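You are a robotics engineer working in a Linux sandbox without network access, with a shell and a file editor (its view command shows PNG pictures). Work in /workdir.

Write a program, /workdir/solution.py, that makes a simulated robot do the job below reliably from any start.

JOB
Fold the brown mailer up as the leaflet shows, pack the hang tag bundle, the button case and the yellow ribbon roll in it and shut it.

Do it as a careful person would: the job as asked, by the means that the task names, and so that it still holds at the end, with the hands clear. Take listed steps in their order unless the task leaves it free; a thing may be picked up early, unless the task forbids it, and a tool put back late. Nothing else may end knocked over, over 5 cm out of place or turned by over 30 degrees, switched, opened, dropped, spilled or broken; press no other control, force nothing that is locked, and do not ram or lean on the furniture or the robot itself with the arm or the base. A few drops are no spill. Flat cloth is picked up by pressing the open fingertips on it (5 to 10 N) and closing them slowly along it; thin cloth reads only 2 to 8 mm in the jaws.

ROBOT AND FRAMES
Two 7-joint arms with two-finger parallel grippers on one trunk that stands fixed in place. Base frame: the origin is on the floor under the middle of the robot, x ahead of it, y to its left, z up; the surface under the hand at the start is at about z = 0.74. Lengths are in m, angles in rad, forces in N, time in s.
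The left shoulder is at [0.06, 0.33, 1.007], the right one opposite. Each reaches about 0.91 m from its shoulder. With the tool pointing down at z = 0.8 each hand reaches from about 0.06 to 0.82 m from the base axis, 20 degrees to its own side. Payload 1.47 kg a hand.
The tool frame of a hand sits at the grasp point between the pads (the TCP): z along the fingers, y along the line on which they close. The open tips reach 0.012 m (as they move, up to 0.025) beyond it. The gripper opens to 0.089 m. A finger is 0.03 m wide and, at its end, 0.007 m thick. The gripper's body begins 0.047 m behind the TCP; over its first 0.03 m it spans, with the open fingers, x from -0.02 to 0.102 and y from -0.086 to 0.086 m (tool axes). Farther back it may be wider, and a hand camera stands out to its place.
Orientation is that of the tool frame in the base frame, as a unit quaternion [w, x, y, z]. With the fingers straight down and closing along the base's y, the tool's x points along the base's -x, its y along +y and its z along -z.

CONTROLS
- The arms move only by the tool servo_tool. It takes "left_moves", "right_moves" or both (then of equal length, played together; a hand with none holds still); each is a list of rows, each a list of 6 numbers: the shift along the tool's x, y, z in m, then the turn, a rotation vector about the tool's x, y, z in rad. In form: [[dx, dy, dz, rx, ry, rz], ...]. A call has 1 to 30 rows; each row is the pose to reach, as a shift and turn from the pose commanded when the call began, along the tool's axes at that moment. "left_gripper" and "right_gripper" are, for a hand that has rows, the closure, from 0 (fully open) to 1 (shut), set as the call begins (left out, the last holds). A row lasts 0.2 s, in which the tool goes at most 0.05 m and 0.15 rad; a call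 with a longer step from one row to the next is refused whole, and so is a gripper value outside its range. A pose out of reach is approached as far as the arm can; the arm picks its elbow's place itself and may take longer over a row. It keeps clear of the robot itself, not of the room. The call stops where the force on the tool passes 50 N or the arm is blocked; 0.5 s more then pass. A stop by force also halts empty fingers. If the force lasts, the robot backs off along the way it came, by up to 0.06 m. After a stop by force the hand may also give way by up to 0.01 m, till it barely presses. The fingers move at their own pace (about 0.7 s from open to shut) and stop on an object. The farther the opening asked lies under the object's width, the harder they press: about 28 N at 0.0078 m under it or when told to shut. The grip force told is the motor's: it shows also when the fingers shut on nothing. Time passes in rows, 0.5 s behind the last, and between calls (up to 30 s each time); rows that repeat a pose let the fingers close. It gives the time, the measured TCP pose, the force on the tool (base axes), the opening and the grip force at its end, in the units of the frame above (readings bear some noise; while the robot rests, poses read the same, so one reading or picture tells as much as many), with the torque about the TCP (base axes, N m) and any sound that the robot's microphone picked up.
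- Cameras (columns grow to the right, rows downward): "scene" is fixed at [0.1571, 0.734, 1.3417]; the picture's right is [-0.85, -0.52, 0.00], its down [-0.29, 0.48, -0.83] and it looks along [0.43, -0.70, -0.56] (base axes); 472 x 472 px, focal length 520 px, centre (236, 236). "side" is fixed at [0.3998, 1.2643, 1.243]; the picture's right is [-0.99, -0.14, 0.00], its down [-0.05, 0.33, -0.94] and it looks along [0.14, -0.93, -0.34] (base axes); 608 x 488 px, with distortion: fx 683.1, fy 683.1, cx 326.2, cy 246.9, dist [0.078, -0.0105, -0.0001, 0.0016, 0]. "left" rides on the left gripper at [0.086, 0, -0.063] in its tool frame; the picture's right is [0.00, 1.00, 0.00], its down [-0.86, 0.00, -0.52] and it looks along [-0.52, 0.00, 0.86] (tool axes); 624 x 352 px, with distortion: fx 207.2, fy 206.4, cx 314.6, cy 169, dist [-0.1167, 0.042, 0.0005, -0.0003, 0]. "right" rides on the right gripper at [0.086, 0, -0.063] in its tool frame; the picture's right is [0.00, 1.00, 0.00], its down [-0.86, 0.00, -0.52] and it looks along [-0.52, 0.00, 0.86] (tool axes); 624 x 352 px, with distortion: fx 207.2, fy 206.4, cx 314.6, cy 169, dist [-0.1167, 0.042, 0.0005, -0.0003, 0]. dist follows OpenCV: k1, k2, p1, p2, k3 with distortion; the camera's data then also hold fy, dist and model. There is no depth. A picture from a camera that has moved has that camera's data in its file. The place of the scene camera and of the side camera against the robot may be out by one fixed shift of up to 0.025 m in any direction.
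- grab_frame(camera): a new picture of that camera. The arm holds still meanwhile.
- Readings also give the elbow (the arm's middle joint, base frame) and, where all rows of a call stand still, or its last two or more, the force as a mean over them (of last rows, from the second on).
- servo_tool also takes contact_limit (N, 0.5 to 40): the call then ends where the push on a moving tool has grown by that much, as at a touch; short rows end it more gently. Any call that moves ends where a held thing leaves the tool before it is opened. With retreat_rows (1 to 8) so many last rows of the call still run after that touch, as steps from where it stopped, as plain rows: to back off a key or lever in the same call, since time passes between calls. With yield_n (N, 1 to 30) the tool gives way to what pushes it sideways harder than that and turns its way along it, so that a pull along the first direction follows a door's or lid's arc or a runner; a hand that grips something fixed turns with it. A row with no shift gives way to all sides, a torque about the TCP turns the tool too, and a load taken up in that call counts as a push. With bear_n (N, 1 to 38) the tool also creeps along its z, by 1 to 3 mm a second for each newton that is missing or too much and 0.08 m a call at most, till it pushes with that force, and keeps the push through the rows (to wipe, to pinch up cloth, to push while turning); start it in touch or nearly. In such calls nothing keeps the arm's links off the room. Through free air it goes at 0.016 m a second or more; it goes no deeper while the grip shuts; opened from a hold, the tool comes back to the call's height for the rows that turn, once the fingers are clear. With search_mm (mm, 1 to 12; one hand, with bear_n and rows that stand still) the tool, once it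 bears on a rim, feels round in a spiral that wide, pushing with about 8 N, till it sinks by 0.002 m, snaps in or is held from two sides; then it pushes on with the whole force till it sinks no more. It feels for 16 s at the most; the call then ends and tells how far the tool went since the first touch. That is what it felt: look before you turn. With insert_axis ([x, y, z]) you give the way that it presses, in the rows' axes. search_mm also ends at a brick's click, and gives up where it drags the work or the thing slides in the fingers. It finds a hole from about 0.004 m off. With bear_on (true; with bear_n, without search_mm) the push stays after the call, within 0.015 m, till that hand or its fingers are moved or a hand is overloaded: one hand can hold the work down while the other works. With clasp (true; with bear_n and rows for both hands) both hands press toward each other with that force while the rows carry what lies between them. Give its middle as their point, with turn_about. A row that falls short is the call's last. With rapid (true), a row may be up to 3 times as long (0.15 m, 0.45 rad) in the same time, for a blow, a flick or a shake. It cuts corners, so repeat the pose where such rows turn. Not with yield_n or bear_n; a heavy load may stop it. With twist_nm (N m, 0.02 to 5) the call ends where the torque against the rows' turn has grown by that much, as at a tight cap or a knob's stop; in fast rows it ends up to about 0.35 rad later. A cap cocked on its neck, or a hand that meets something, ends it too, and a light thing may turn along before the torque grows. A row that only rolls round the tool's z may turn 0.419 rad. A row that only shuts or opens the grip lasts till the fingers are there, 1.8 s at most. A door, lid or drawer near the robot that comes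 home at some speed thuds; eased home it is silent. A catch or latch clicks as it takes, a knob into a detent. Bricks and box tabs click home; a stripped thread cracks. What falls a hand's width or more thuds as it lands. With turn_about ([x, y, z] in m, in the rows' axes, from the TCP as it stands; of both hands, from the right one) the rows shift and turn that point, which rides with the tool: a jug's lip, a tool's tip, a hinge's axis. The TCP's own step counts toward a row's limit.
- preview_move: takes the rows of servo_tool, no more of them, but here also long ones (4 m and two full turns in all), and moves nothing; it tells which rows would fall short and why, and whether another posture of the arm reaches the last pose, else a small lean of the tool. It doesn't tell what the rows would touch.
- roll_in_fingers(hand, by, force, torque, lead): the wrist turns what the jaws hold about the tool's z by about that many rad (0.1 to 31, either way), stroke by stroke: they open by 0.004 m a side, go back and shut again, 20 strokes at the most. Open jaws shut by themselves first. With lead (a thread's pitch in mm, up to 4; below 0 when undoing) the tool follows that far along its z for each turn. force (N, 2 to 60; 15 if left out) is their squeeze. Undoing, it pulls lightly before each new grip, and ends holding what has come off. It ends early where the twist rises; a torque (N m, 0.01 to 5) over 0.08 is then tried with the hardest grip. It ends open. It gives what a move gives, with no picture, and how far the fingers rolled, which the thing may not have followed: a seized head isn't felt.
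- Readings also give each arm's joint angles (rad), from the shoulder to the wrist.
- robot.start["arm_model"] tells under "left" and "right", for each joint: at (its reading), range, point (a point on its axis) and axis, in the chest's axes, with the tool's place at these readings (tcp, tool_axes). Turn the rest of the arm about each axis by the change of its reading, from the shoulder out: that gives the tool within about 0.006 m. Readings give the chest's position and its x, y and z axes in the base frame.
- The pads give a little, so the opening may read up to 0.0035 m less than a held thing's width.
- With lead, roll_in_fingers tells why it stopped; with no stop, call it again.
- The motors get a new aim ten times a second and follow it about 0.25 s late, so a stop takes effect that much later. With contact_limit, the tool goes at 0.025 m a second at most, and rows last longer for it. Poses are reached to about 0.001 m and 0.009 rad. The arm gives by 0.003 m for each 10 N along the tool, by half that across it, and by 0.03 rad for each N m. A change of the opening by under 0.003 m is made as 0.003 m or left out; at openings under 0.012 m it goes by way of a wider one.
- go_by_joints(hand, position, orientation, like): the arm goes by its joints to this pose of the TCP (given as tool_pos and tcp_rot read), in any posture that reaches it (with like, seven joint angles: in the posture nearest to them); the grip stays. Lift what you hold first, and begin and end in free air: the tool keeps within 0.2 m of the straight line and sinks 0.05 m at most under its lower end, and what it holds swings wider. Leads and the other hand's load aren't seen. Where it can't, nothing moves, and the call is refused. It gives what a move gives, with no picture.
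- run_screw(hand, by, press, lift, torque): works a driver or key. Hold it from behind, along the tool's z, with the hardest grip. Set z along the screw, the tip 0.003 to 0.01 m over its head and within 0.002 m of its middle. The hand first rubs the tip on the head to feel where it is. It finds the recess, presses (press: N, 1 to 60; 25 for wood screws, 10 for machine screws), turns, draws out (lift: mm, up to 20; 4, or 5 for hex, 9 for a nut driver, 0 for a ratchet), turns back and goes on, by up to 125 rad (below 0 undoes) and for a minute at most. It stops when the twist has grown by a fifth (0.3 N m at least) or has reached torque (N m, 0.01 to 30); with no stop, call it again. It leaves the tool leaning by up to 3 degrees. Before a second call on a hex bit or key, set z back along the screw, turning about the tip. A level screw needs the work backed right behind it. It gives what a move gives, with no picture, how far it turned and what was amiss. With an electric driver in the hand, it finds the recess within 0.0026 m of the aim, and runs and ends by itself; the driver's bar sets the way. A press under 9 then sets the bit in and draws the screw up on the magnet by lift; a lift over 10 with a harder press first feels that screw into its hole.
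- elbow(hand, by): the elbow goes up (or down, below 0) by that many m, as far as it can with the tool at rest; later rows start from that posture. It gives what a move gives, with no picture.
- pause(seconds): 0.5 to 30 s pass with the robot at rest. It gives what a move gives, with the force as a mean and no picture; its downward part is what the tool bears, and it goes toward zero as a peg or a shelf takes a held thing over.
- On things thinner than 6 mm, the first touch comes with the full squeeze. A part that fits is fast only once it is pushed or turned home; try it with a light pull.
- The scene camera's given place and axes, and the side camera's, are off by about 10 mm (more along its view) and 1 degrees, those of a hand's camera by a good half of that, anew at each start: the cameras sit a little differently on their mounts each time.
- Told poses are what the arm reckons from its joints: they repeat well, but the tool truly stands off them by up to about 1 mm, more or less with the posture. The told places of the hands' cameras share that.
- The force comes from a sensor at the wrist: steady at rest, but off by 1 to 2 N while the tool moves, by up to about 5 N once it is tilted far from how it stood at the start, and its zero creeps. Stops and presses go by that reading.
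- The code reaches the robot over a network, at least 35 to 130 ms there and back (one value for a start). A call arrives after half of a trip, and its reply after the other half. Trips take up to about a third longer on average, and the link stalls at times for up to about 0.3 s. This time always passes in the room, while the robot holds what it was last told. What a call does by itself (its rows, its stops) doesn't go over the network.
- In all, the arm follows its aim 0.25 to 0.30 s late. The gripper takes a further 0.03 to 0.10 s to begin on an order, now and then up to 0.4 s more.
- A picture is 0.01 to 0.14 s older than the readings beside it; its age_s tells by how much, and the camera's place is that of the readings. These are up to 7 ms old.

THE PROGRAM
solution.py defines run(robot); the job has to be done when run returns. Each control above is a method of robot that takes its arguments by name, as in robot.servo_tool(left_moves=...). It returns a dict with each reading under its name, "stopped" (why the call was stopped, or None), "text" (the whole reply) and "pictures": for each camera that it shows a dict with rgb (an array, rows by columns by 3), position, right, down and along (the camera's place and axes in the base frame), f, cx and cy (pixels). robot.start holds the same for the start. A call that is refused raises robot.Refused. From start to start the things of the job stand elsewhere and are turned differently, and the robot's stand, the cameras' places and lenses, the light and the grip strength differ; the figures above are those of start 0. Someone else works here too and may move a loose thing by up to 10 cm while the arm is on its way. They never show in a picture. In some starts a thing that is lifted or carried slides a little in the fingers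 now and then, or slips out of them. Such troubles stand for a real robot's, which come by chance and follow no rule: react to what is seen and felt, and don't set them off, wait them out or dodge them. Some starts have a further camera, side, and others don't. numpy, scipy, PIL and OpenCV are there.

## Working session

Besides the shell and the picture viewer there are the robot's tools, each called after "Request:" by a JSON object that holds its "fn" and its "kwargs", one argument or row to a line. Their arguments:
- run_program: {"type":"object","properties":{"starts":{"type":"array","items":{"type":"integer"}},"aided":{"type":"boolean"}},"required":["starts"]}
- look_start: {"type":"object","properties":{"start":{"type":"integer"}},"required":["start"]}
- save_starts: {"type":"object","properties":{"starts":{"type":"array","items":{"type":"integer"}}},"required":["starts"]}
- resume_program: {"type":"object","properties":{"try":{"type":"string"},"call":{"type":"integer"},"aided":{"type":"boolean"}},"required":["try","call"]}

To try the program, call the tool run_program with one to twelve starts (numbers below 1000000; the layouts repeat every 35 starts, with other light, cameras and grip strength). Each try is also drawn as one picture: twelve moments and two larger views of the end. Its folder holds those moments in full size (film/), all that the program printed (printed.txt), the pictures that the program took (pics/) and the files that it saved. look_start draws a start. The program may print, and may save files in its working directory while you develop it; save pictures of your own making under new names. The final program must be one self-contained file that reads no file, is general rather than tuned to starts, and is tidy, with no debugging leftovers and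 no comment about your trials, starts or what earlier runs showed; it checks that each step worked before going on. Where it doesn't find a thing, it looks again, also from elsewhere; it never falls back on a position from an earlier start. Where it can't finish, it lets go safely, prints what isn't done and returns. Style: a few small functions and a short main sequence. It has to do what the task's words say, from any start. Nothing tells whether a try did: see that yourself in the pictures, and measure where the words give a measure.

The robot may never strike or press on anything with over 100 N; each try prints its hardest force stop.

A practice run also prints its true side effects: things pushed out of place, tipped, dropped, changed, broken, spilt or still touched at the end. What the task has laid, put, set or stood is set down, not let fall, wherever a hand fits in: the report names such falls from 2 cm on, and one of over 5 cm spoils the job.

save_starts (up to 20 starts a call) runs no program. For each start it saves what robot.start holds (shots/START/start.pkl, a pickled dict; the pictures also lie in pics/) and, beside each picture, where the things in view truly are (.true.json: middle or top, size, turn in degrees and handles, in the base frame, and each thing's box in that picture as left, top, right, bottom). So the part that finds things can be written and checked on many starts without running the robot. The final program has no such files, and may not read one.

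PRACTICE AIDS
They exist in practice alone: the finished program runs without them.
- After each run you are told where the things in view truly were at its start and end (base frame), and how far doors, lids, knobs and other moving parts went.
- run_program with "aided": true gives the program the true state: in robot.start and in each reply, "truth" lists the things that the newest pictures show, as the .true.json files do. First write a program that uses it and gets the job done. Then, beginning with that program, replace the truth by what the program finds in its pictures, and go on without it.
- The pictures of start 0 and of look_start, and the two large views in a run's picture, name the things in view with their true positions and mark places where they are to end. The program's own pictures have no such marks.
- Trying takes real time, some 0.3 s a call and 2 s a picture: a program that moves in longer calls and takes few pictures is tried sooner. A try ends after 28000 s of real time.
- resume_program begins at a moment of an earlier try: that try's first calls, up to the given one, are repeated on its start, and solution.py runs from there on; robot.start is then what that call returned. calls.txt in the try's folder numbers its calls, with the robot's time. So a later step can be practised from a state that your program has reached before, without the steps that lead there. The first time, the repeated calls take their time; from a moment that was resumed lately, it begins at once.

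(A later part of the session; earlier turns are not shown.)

```bash
cd /workdir && ls && wc -l parts/* && cat parts/1_base.py parts/2_model.py
```

```text
exp
parts
pics
runs
shots
solution.py
src
start0
tools
view
  237 parts/1_base.py
   72 parts/2_model.py
  226 parts/3_vision.py
  160 parts/4_things.py
  381 parts/5_fold.py
   64 parts/6_main.py
   96 parts/dev.py
 1236 total
"""Fold a roll-end mailer, pack three things in it and shut it.

Lengths are in mm, angles in degrees and heights count from the table top.
Side -1 is left and +1 is right. A pose is a pair (place, rotation matrix).
The mailer's own frame lies on the table under the middle of its base, with y
toward the lid and x toward the right wall.
"""
from contextlib import suppress
from functools import partial
from itertools import product

import cv2
import numpy as np
from scipy.ndimage import map_coordinates
from scipy.optimize import least_squares
from scipy.spatial.transform import Rotation

HAND = {-1: 'left', 1: 'right'}
X, Y, Z = np.eye(3)
TABLE = 740 * Z
OPEN = 89
SAFE_HEIGHT = 270
TRIES = 3


class Trouble(Exception):
    """Something did not go as it should."""


# ------------------------------------------------------------------ geometry

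def cs(angle):
    return np.cos(np.radians(angle)), np.sin(np.radians(angle))


def wrap(angle, middle=0, period=360):
    return (angle - middle + period / 2) % period - period / 2 + middle


def rot(vector):
    """The turn about a vector by its length in degrees."""
    return cv2.Rodrigues(np.radians(vector))[0]


def heading(azimuth):
    return np.array([*cs(azimuth), 0])


def bearing(vector):
    return np.degrees(np.arctan2(vector[1], vector[0]))


def lean(tilt, azimuth):
    """Where the fingers point when the hand leans toward an azimuth."""
    c, s = cs(tilt)
    return -s * heading(azimuth) - c * Z


def axes(fingers, camera):
    """The tool's axes, from the way the fingers point and the camera's side."""
    x = camera - fingers * (camera @ fingers)
    x = x / np.linalg.norm(x)
    return np.stack([x, np.cross(fingers, x), fingers], axis=1)


def tip(width=0, x=0, y=0):
    """A point at the finger ends, in tool axes; they draw back as they open."""
    return np.array([x, y, np.sqrt(55 ** 2 - (width / 2 - 9) ** 2) - 29.8])


def shoulder(side):
    return np.array([60, -330 * side, 267])


def stretch(side, pose):
    """The way from the shoulder to the wrist."""
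    return pose[0] - 247 * pose[1][:, 2] - shoulder(side)


def raised(pose, by):
    return pose[0] + by * Z, pose[1]


def drawn_back(pose, by):
    return pose[0] - by * pose[1][:, 2], pose[1]


def aloft(pose, height=SAFE_HEIGHT):
    return raised(pose, max(0, height - pose[0][2]))


# -------------------------------------------------------------------- motion

def swing_and_twist(side, rotation):
    """A rotation as numbers that can be blended within the wrist's range."""
    axis = np.cross(-Z, rotation[:, 2])
    size = np.linalg.norm(axis)
    swing = axis / max(size, 1e-9) * np.degrees(np.arctan2(size, -rotation[2, 2]))
    twist = bearing(rot(-swing) @ rotation[:, 0])
    return np.array([*swing[:2], wrap(twist, 45 * side)])


def blend(side, a, b, share):
    turn = (1 - share) * swing_and_twist(side, a[1]) + share * swing_and_twist(side, b[1])
    return a[0] + share * (b[0] - a[0]), rot(turn * (1, 1, 0)) @ axes(-Z, heading(turn[2]))


def rows_needed(side, a, b, step, turn):
    change = swing_and_twist(side, b[1]) - swing_and_twist(side, a[1])
    angle = np.linalg.norm(change[:2]) + abs(change[2])
    return int(max(np.linalg.norm(b[0] - a[0]) / step, angle / turn)) + 1


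def fill_in(start, stations, step, turn):
    """Short rows through a list of stations, each of which is {side: pose}."""
    rows = []
    for a, b in zip([start] + stations, stations):
        n = max(rows_needed(s, a[s], b[s], step, turn) for s in b)
        rows += [{s: blend(s, a[s], b[s], (i + 1) / n) for s in b} for i in range(n)]
    return rows


def off_shoulder(side, pose):
    """Push a pose forward if it would fold the arm too tightly."""
    x, y, z = stretch(side, pose)
    room = 240 ** 2 - y * y - z * z
    return (pose[0] + max(0, np.sqrt(room) - x) * X, pose[1]) if room > 0 else pose


class Arms:
    """Moves the two hands through poses given in the base frame."""

    def __init__(self, robot):
        self.robot = robot
        self.reading = dict(robot.start)
        self.aim = {s: self.pose(s) for s in HAND}
        self.clicks = 0

    def call(self, control, **arguments):
        try:
            reply = getattr(self.robot, control)(**arguments)
        except self.robot.Refused as refusal:
            raise Trouble(f'the robot refused a call: {refusal}')
        self.reading.update(reply)
        self.clicks += str(reply.get('heard')).count('click')
        return reply

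    def pose(self, side):
        place = 1000 * np.array(self.reading[HAND[side] + '_tool_pos']) - TABLE
        return place, Rotation.from_quat(np.roll(self.reading[HAND[side] + '_tcp_rot'], -1)).as_matrix()

    def width(self, side):
        return 1000 * self.reading[HAND[side] + '_gripper_width']

    def push(self, side):
        """How hard the hand presses down, in N."""
        return self.reading[HAND[side] + '_wrist_force'][2]

    def shifted(self, side, by):
        return self.aim[side][0] + by, self.aim[side][1]

    def move(self, paths, step=36, turn=7.5, grip=None, wait=0, touch=None):
        """Follow {side: pose or list of poses}; True if a touch ended the move.

        step and turn limit each row of 0.2 s, grip is {side: opening}, wait
        counts the rows at rest that follow and touch is a force in N.
        """
        paths = {**{s: self.aim[s] for s in grip or {}}, **paths}
        paths = {s: p if isinstance(p, list) else [p] for s, p in paths.items()}
        stations = [{s: p[min(i, len(p) - 1)] for s, p in paths.items()}
                    for i in range(max(map(len, paths.values())))]
        *way, end = fill_in(self.aim, stations, step, turn)
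        rows = [{s: off_shoulder(s, p) for s, p in row.items()} for row in way] + [end] * (wait + 1)
        options = {HAND[s] + '_gripper': float(np.interp(w, (0, 45, OPEN), (1, 0.5, 0)))
                   for s, w in (grip or {}).items()}
        if touch:
            options['contact_limit'] = touch
        while rows:
            rows = fill_in(self.aim, rows, 49, 8.4)
            batch, rows = rows[:20], rows[20:]
            stop = self.play(batch, options)
            if stop and 'left the tool' in stop:
                gaps = [sum(np.linalg.norm(p[0] - self.aim[s][0]) for s, p in row.items()) for row in batch]
                rows = batch[np.argmin(gaps):] + rows
            elif stop and touch and 'contact' in stop:
                return True
            elif stop:
                raise Trouble(f'a move was cut short: {stop}')
        return False

    def play(self, rows, options):
        """Send one batch of rows; tells why it stopped, if it did."""
        moves = {}
        for s in rows[0]:
            place, back = self.aim[s][0], self.aim[s][1].T
            moves[HAND[s] + '_moves'] = [
                np.r_[back @ (row[s][0] - place) / 1000, Rotation.from_matrix(back @ row[s][1]).as_rotvec()].tolist()
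                for row in rows]
        reply = self.call('servo_tool', **moves, **options)
        stop = reply['stopped'] or ('out of reach' if 'out of reach' in reply['text'] else None)
        self.aim.update({s: self.pose(s) for s in rows[0]} if stop else rows[-1])
        return stop

    def grip(self, openings):
        self.move({}, grip=openings, wait=4)

    def enter(self, poses, grip=None, height=SAFE_HEIGHT):
        """Come down to these poses from above."""
        self.move({s: [aloft(p, height), p] for s, p in poses.items()}, grip=grip)

    def take_posture(self, side, joints):
        """Bring the arm near these joint angles, with the hand where it is."""
        if np.abs(np.subtract(self.reading[HAND[side] + '_joint angles'], joints))[[0, 2, 4]].max() < 0.25:
            return
        place, rotation = self.aim[side]
        reply = self.call('go_by_joints', hand=HAND[side], position=((place + TABLE) / 1000).tolist(),
                          orientation=np.roll(Rotation.from_matrix(rotation).as_quat(), 1).tolist(), like=joints)
        if reply['stopped']:
            self.aim[side] = self.pose(side)
            raise Trouble(f'a change of posture was cut short: {reply["stopped"]}')

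    def withdraw(self, spot, sides=HAND):
        """Lift the hands clear, open, with their cameras facing a spot from both sides."""
        middle = np.array([np.clip(spot[0], 420, 560), np.clip(spot[1], -60, 110), 360])
        self.move({s: aloft(self.aim[s]) for s in sides})
        self.move({s: (middle - 140 * s * Y, axes(-Z, -s * Y)) for s in sides}, grip={s: OPEN for s in sides})
        for s in sides:
            self.take_posture(s, [0.41, -0.02, 0, 1.69, 0, 1.48, 1.99])

    def let_go(self):
        """Ease the fingers off whatever they hold and back away from it."""
        self.grip({s: min(OPEN, self.width(s) + 16) for s in HAND})
        low = [s for s in HAND if self.aim[s][0][2] < SAFE_HEIGHT]
        if low:
            self.move({s: drawn_back(self.aim[s], 70) for s in low}, step=12)


# ---------------------------------------------------------- the mailer's shape

def panel_table():
    """name: (parent, way out from the crease, the crease's distance, outline on the flat blank)."""
    def both(half):
        return half + [(-x, y) for x, y in half[::-1]]

    table = {
        'base': (None, Y, 0, both([(93.3, -59), (93.3, 59)])),
        'front wall': ('base', -Y, 59, both([(90, -59), (90, -122), (11, -122), (6, -113)])),
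        'back wall': ('base', Y, 59, both([(90, 59), (90, 122)])),
        'lid': ('back wall', Y, 122, both([(82, 122), (82, 236.5)])),
        'tuck flap': ('lid', Y, 236.5, both([(76, 236.5), (76, 273), (69, 286.5), (56, 292.3)])),
    }
    ear = [(90, 62), (139, 62), (143, 67), (143, 104), (120, 117), (90, 119)]
    wing = [(82, 123.5), (96, 129), (108, 137.5), (134.5, 172), (134.5, 210), (82, 228)]
    for s, side in HAND.items():
        for name, parent, crease, outline in (
                ('front ear', 'front wall', 90, [(x, -y) for x, y in ear]),
                ('back ear', 'back wall', 90, ear),
                ('outer wall', 'base', 93.3, [(93.3, -59), (156.3, -59), (156.3, 59), (93.3, 59)]),
                ('wall top', f'{side} outer wall', 156.3, [(156.3, -55), (163, -55), (163, 55), (156.3, 55)]),
                ('inner wall', f'{side} wall top', 163, [(163, -55), (223, -52), (223, 52), (163, 55)]),
                ('lid wing', 'lid', 82, wing)):
            table[f'{side} {name}'] = (parent, s * X, crease, [(s * x, y) for x, y in outline])
    return table


def rim_points(outline):
    """Points all round a panel, on each of its two faces."""
    corners = np.array(outline, float)
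    ring = np.vstack([np.linspace(a, b, int(np.linalg.norm(b - a) / 9) + 1, endpoint=False)
                      for a, b in zip(corners, np.roll(corners, -1, axis=0))])
    return np.vstack([np.c_[ring, np.full(len(ring), z)] for z in (0, 3)])


PANELS = panel_table()
RIMS = {name: rim_points(panel[3]) for name, panel in PANELS.items()}
FACE_ENDS = np.cumsum([len(rim) // 2 for rim in RIMS.values() for _ in range(2)])[:-1]


class Mailer:
    """Where the mailer is and how far each of its creases is folded."""

    def __init__(self, x, y, yaw, folds=None):
        self.place, self.yaw = np.array([x, y, 0.0]), yaw
        self.turn = rot(yaw * Z)
        self.folds = {**dict.fromkeys(list(PANELS)[1:], 0.0), **(folds or {})}

    def moved(self, shift=(0, 0), turn=0, folds=None):
        return Mailer(*(self.place[:2] + shift), self.yaw + turn, {**self.folds, **(folds or {})})

    def points(self):
        """The rims of all panels in the base frame."""
        frames = {'base': (self.turn, self.place)}
        for name, angle in self.folds.items():
            parent, way, distance, _ = PANELS[name]
            turn, place = frames[parent]
            fold = rot(angle * (way[1] * X - way[0] * Y))
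            crease = distance * way + 1.5 * Z
            frames[name] = turn @ fold, place + turn @ (crease - fold @ crease)
        return np.vstack([RIMS[name] @ turn.T + place for name, (turn, place) in frames.items()])

    def pose(self, point, fingers, camera, tool=tip()):
        """The hand pose that puts a point of the tool on a point of the mailer's frame."""
        rotation = self.turn @ axes(fingers, camera)
        return self.place + self.turn @ point - rotation @ tool, rotation

    def is_near(self, other, distance, angle):
        return np.linalg.norm(self.place - other.place) < distance and abs(wrap(self.yaw - other.yaw)) < angle
```

```bash
cd /workdir && cat parts/3_vision.py parts/4_things.py
```

```text
# -------------------------------------------------------------------- vision

# name: (width across the jaws, area of its colour in mm2, bounds of log R/G, bounds of log G/B)
THINGS = {
    'button case': (52, 3900, (0.42, 3), (-0.4, 0.35)),
    'hang tag bundle': (47, 1100, (-2, 0), (-2, -0.2)),
    'yellow ribbon roll': (54, 2200, (-0.1, 0.45), (0.8, 5)),
}
THING_HEIGHT = 16
FINGER = np.array([(x, y, z) for x in (-22, 22) for y, z in ((38, 17), (58, 17), (20, -47), (100, -47))])
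PALM = np.array([(x, y, -44) for x in (-20, 42) for y in (-100, 100)])


class View:
    """An undistorted picture from a hand's camera."""

    def __init__(self, picture, hand, mount):
        self.lens = np.array([[picture['f'], 0, picture['cx']], [0, picture['fy'], picture['cy']], [0, 0, 1]])
        rgb = cv2.undistort(np.ascontiguousarray(picture['rgb']), self.lens, np.array(picture['dist'], float))
        red, green, blue = np.log(cv2.GaussianBlur(np.float32(rgb), (0, 0), 0.7) + 3).transpose(2, 0, 1)
        self.redness, self.yellowness, self.brownness = red - green, green - blue, red - blue
        self.place = 1000 * np.array(picture['position']) - TABLE
        self.axes = np.array([picture['right'], picture['down'], picture['along']]).T
        self.mount = mount
        left, right, palm = (self.covered(part @ hand[1].T + hand[0]) for part in (FINGER, FINGER * (1, -1, 1), PALM))
        dark = rgb.max(axis=2) < 0.42 * np.percentile(rgb.max(axis=2), 75)
        self.clear = cv2.dilate(np.uint8(palm | (left | right) & dark), np.ones((7, 7))) == 0

    def covered(self, corners):
        mask = np.zeros(self.brownness.shape, np.uint8)
        return cv2.fillConvexPoly(mask, cv2.convexHull(np.int32(self.project(corners))), 1) > 0

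    def camera(self):
        """The camera's place and axes, corrected for how it sits on its mount."""
        return self.place + self.axes @ self.mount[:3], self.axes @ rot(self.mount[3:])

    def project(self, points):
        place, turn = self.camera()
        rays = (points - place) @ turn @ self.lens.T
        return rays[..., :2] / np.maximum(rays[..., 2:], 10)

    def ground(self, height=0):
        """For each pixel, the (x, y) at which its ray comes down to a height."""
        place, turn = self.camera()
        rows, columns = np.indices(self.clear.shape)
        rays = np.dstack([columns, rows, np.ones_like(rows)]) @ np.linalg.inv(self.lens).T @ turn.T
        return place[:2] + rays[..., :2] * (height - place[2]) / np.minimum(rays[..., 2:], -1e-3)

    def find_card(self, edge):
        """Mark the card, in the part of the picture that has the table behind it."""
        self.spots = self.ground()
        x, y = self.spots.transpose(2, 0, 1)
        self.known = self.clear & (x > edge + 10) & (x < edge + 430) & (abs(y - 40) < 500)
        coloured = np.uint8((self.redness > 0.42) | (self.yellowness > 0.7))
        self.known &= cv2.dilate(coloured, np.ones((7, 7))) == 0
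        if self.known.sum() < 5000:
            raise Trouble('the table is not in view')
        level = np.percentile(self.brownness[self.known], 97) - 0.17
        fine = np.uint8(cv2.resize(self.brownness, None, fx=3, fy=3, interpolation=cv2.INTER_CUBIC) > level)
        fine = without_slits(fine)
        outside, inside = (cv2.distanceTransform(m, cv2.DIST_L2, 5) for m in (1 - fine, fine))
        self.distance = cv2.GaussianBlur(outside - inside, (0, 0), 1.5) / 3
        self.card = self.known & (fine[1::3, 1::3] > 0)

    def silhouette(self, pixels, zoom=1):
        mask = np.zeros(np.multiply(self.clear.shape, zoom), np.uint8)
        for face in np.split(np.int32(16 * (zoom * (pixels + 0.5) - 0.5)), FACE_ENDS):
            cv2.fillPoly(mask, [face], 1, shift=4)
        return mask

    def expected(self, points):
        return self.known & (self.silhouette(self.project(points)) > 0)

    def contour(self, points):
        """Which points lie on the outline of the silhouette, where it can be seen."""
        pixels = self.project(points)
        inner = cv2.erode(without_slits(self.silhouette(pixels, 3)), np.ones((5, 5)))
        known = cv2.erode(np.uint8(self.known), np.ones((5, 5)))
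        return (sample(inner, 3 * pixels + 1, 0) == 0) & (sample(known, pixels, 0) > 0)

    def find_thing(self, name, edge, height=THING_HEIGHT):
        """(place, bearing of the long side) of a thing, or None."""
        _, area, reds, yellows = THINGS[name]
        spots = self.ground(height - 3)
        mask = self.clear & (reds[0] < self.redness) & (self.redness < reds[1])
        mask &= (yellows[0] < self.yellowness) & (self.yellowness < yellows[1])
        mask &= (abs(spots[..., 0] - edge - 230) < 250) & (abs(spots[..., 1] - 20) < 640)
        count, labels = cv2.connectedComponents(cv2.morphologyEx(np.uint8(mask), cv2.MORPH_CLOSE, np.ones((3, 3))))
        hulls = [cv2.convexHull(np.float32(spots[labels == i])) for i in range(1, count)]
        hulls = [hull for hull in hulls if 0.5 < cv2.contourArea(hull) / area < 2.2]
        if not hulls:
            return None
        middle, (a, b), angle = cv2.minAreaRect(max(hulls, key=cv2.contourArea))
        # Of the tag bundle it is the band that shows, which runs across it.
        return np.array([*middle, 0]), angle + 90 * ((a < b) != (name == 'hang tag bundle'))


def sample(image, pixels, order=1):
    return map_coordinates(image, [pixels[..., 1], pixels[..., 0]], float, order, 'nearest')


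def without_slits(mask):
    return cv2.morphologyEx(mask, cv2.MORPH_CLOSE, cv2.getStructuringElement(cv2.MORPH_ELLIPSE, (11, 11)))


def find_edge(views):
    """The x of the table's front edge, where the pale top meets the brown floor."""
    xs = np.arange(190, 540.0)
    grid = np.stack(np.meshgrid(xs, np.arange(-400, 450.0, 10), [0]), axis=-1)[:, :, 0]
    steps = []
    for view in views:
        near, far = view.project(grid - 5 * X), view.project(grid + 5 * X)
        seen = (near >= 0).all(axis=-1) & (sample(np.uint8(view.clear), far, 0) > 0)
        steps.append(seen * np.clip(sample(view.brownness, near) - sample(view.brownness, far), -0.3, 0.3))
    profile = np.mean(steps, axis=(0, 1))
    if profile.max() < 0.03:
        raise Trouble('the edge of the table is not in view')
    peak = (abs(xs - xs[profile.argmax()]) < 10) * np.maximum(profile - profile.max() / 2, 0)
    return xs @ peak / peak.sum()


def overlap(box, views):
    """How well the mailer's silhouette covers the card in the pictures, from 0 to 1."""
    points = box.points()
    pairs = [(view.expected(points), view.card) for view in views]
    return sum((a & b).sum() for a, b in pairs) / max(1, sum((a | b).sum() for a, b in pairs))


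def centred(box, views):
    """Shift the mailer till its silhouette has the same middle as the card."""
    seen = np.vstack([view.spots[view.card] for view in views])
    for _ in range(3):
        points = box.points()
        drawn = np.vstack([view.spots[view.expected(points)] for view in views])
        if len(seen) and len(drawn):
            box = box.moved(seen.mean(axis=0) - drawn.mean(axis=0))
    return box


def refine(box, views, loose=(), mounts=()):
    """Fit the mailer's place and folds, and any camera mounts, to the card's outline."""
    names = [n for n, angle in box.folds.items() if n in loose or abs(angle) > 1]
    spread = np.r_[50, 50, 20, [15 if n in loose else 2 for n in names],
                   [5, 5, 5, 0.7, 0.7, 0.7] * len(mounts), [0.3] * len(views)]

    def model(values):
        for mount, value in zip(mounts, values[3 + len(names):-len(views)].reshape(-1, 6)):
            mount[:] = value
        return box.moved(values[:2], values[2], {n: box.folds[n] + v for n, v in zip(names, values[3:])})

    def misses(values, contours, scale):
        points = model(values).points()
        miss = np.concatenate([sample(view.distance, 3 * view.project(points[on]) + 1) - blur
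                               for view, on, blur in zip(views, contours, values[-len(views):])])
        return np.r_[miss / np.hypot(1, miss / scale), values / spread]

    values = np.zeros(len(spread))
    for scale in (8, 4, 2, 1, 1):
        contours = [view.contour(model(values).points()) for view in views]
        values = least_squares(misses, values, x_scale=spread, max_nfev=8, args=(contours, scale)).x
    return model(values)


def locate(box, views, loose=(), turns=range(-45, 46, 15)):
    """Find the mailer anew, however it was shifted and its loose creases turned out."""
    best = refine(box, views, loose)
    if overlap(best, views) > 0.93:
        return best
    guess = max([best] + [centred(box.moved(turn=t), views) for t in turns], key=lambda b: overlap(b, views))
    for name in 2 * list(loose):
        options = [guess] + [guess.moved(folds={name: angle}) for angle in range(0, 121, 15)]
        guess = max(options, key=lambda b: overlap(b, views) + 0.003 * (b is options[0]))
    return max(best, refine(guess, views, loose), key=lambda b: overlap(b, views))


class Job:
    """The arms and all that is known of the table."""

    def __init__(self, robot):
        self.arms = Arms(robot)
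        self.mounts = {s: np.zeros(6) for s in HAND}
        self.box = self.edge = None
        self.things = {}
        self.packed = []

    def view(self, side):
        picture = self.arms.call('grab_frame', camera=HAND[side])['pictures'][HAND[side]]
        return View(picture, self.arms.pose(side), self.mounts[side])

    def card_views(self):
        views = [self.view(s) for s in HAND]
        for view in views:
            view.find_card(self.edge)
        return views

    def survey(self):
        """Find the table's edge, the flat blank and the things, and calibrate the cameras on the blank."""
        self.arms.move({s: (np.array([370, -170 * s, 340]), axes(-Z, -X)) for s in HAND}, grip={-1: OPEN, 1: OPEN})
        views = [self.view(s) for s in HAND]
        self.edge = find_edge(views)
        for view in views:
            view.find_card(self.edge)
        box = locate(Mailer(self.edge + 200, 0, 0), views, turns=range(0, 360, 15))
        self.arms.withdraw(box.place)
        views += self.card_views()
        box = refine(box, views, mounts=list(self.mounts.values()))
        if overlap(box, views) < 0.92:
            raise Trouble('the flat blank was not found')
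        self.box, self.edge = box, find_edge(views)
        for name in THINGS:
            finds = [(view.find_thing(name, self.edge), view.place) for view in views]
            finds = [(np.linalg.norm(found[0] - place), found) for found, place in finds if found]
            self.things[name] = min(finds, key=lambda f: f[0])[1] if finds else None

    def look(self, folds=None):
        """Withdraw and measure the mailer; folds tells which creases were worked and how far."""
        for shift in (0, 70 * X, -70 * X):
            self.arms.withdraw(self.box.place + shift)
            views = self.card_views()
            box = locate(self.box.moved(folds=folds), views, list(folds or {}))
            if overlap(box, views) > 0.8:
                self.box = box
                return views
        raise Trouble('the mailer does not look as it should')


# ------------------------------------------------------- handling the things

MIDDLE = 25
PIVOT = 55 * Y
STACK = 2 * Y


def thing_pose(place, azimuth, tilt, width, height):
    """The jaws round a thing, with their lowest corner at a height."""
    rotation = axes(lean(tilt, azimuth), heading(azimuth))
    return place + (height + 15 * abs(cs(tilt)[1])) * Z - rotation @ tip(width), rotation


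def best_grip(name, place, yaw):
    """(side, azimuth, tilt) for picking a thing up: upright and square where the arm reaches."""
    width = THINGS[name][0]
    skews = dict.fromkeys(range(0, 180, 20), 0) if name == 'yellow ribbon roll' else {
        skew: 2 * abs(skew) for skew in (0, 14, -14, 28, -28)}
    options = []
    for s, (skew, cost), flip, tilt in product(HAND, skews.items(), (0, 180), (10, -10, -20, -30, -45)):
        outward = bearing(place - shoulder(s))
        azimuth = wrap(yaw + skew + flip, outward + 25 * s)
        reach = np.linalg.norm(stretch(s, thing_pose(place, azimuth, tilt, width, 0)))
        if abs(azimuth - outward - 25 * s) < 115 and reach < 685:
            cost += 10 - tilt + np.linalg.norm(place - shoulder(s)) / 15 + abs(azimuth - 100 * s) / 30
            options.append((cost, s, azimuth, tilt))
    if not options:
        raise Trouble(f'the {name} is out of reach')
    return min(options)[1:]


def search(job, name):
    """Look for a thing from one place after another."""
    for x, y, s in product((0, 110, -90), (140, 460), HAND):
        job.arms.withdraw(job.box.place)
        place = np.array([np.clip(job.edge + 170, 450, 520) + x, -s * y, 330])
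        job.arms.move({s: (place, axes(-Z, -s * Y))})
        found = job.view(s).find_thing(name, job.edge)
        if found:
            return found
    raise Trouble(f'the {name} is nowhere to be seen')


def pick_up(job, name):
    """Look at a thing from close by, take it and lift it a little; gives the grip."""
    arms, width = job.arms, THINGS[name][0]
    place, yaw = job.things.get(name) or search(job, name)
    s, azimuth, tilt = best_grip(name, place, yaw)
    arms.enter({s: thing_pose(place, azimuth, tilt, width, 100)}, grip={s: OPEN})
    found = job.things[name] = job.view(s).find_thing(name, job.edge)
    turned = 0 if not found or name == 'yellow ribbon roll' else wrap(found[1] - yaw, 0, 180)
    if not found or np.linalg.norm(found[0] - place) > 25 or abs(turned) > 15:
        raise Trouble(f'the {name} is not where it was')
    low = thing_pose(found[0], azimuth + turned, tilt, width, 2.5)
    arms.move({s: [raised(low, 50), raised(low, 24)]}, grip={s: min(OPEN, width + 34)})
    if arms.move({s: low}, step=4, touch=6):
        raise Trouble(f'something is in the way of the {name}')
    arms.grip({s: width - 7})
    job.things[name] = None
    arms.move({s: raised(low, 30)}, step=15)
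    check_held(arms, s, name)
    return s, azimuth + turned, tilt


def check_held(arms, side, name):
    if not -5 < arms.width(side) - THINGS[name][0] < 6:
        raise Trouble(f'the {name} is not in the fingers')


def set_down(arms, side, name, floor):
    """Lower the held thing till it touches, at most to the pose floor, and let it go."""
    check_held(arms, side, name)
    if not arms.move({side: floor}, step=2, touch=3.5):
        raise Trouble(f'nothing took the weight of the {name}')
    arms.grip({side: THINGS[name][0] + 14})


def turning_spot(edge):
    return np.array([np.clip(500, edge + 80, edge + 170), MIDDLE, 0])


def room_left(job, place):
    """How far a place is from where the mailer and the hands at work will be."""
    sweep = np.linspace(job.box.place + job.box.turn @ PIVOT, turning_spot(job.edge), 9)
    from_blank = np.linalg.norm(sweep - place, axis=1).min() - 305
    return min(abs(place[1] - MIDDLE) - 400, from_blank if job.box.folds['front wall'] < 20 else 99)


def park(job, name):
    """Put a thing down at the side, out of the way and within easy reach."""
    arms, width = job.arms, THINGS[name][0]
    s, azimuth, tilt = pick_up(job, name)
    others = [found[0] for found in job.things.values() if found]
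    spots = [np.array([x, MIDDLE - 420 * s, 0]) for x in np.arange(job.edge + 70, min(job.edge + 350, 680), 10)]
    spot = max(spots, key=lambda p: min([135, 135 + room_left(job, p)] + [np.linalg.norm(p - q) for q in others])
               - abs(p[0] - 500) / 20)
    azimuth = wrap(azimuth, bearing(spot - shoulder(s)))
    over = thing_pose(spot, np.clip(azimuth, -125, 125), tilt, width, 32)
    arms.move({s: [over, raised(over, -20)]}, step=20)
    set_down(arms, s, name, raised(over, -37))
    arms.move({s: raised(over, 70)})
    job.things[name] = job.view(s).find_thing(name, job.edge)


def clear_table(job):
    """Move the things out of the way of the folding."""
    for _ in range(4 * len(THINGS)):
        for name in THINGS:
            job.things[name] = job.things.get(name) or search(job, name)
        in_way = [name for name, (place, _) in job.things.items() if room_left(job, place) < -12]
        if not in_way:
            return
        try:
            park(job, max(in_way, key=lambda name: abs(job.things[name][0][1] - MIDDLE)))
        except Trouble:
            job.arms.let_go()
        job.arms.withdraw(job.box.place)
    raise Trouble('the things could not be moved aside')


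def lay_in(job, name):
    """Carry a thing into the mailer from the front and set it on what is there."""
    arms, box, width = job.arms, job.box, THINGS[name][0]
    if best_grip(name, *(job.things.get(name) or search(job, name)))[2] < 0:
        park(job, name)
        arms.withdraw(box.place)
    s, _, tilt = pick_up(job, name)

    def over(x, y, height, turn=0):
        return thing_pose(box.place + box.turn @ (STACK + (x, y, 0)), box.yaw - 90 - turn, tilt, width, height)

    arms.move({s: [raised(arms.aim[s], 50), over(230 * s, -50, 85, 30 * s)]}, step=25)
    check_held(arms, s, name)
    level = 3 + THING_HEIGHT * len(job.packed)
    arms.move({s: [over(60 * s, -30, 85), over(0, -6, 78), over(0, 0, level + 14)]}, step=18)
    set_down(arms, s, name, over(0, 0, -3))
    arms.move({s: [over(0, -8, 80), over(60 * s, -40, 120), over(220 * s, -60, 140, 50 * s)]})


def is_packed(job, name, views):
    height = 3 + THING_HEIGHT * (len(job.packed) + 1)
    finds = [view.find_thing(name, job.edge, height) for view in views]
    return any((abs(job.box.turn.T @ (found[0] - job.box.place))[:2] < (70, 48)).all() for found in finds if found)


def pack(job):
    for name in THINGS:
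        for _ in range(2 * TRIES):
            try:
                centre(job)
                lay_in(job, name)
            except Trouble:
                job.arms.let_go()
            if is_packed(job, name, job.look()):
                job.packed.append(name)
                break
        else:
            raise Trouble(f'the {name} did not get into the mailer')
```

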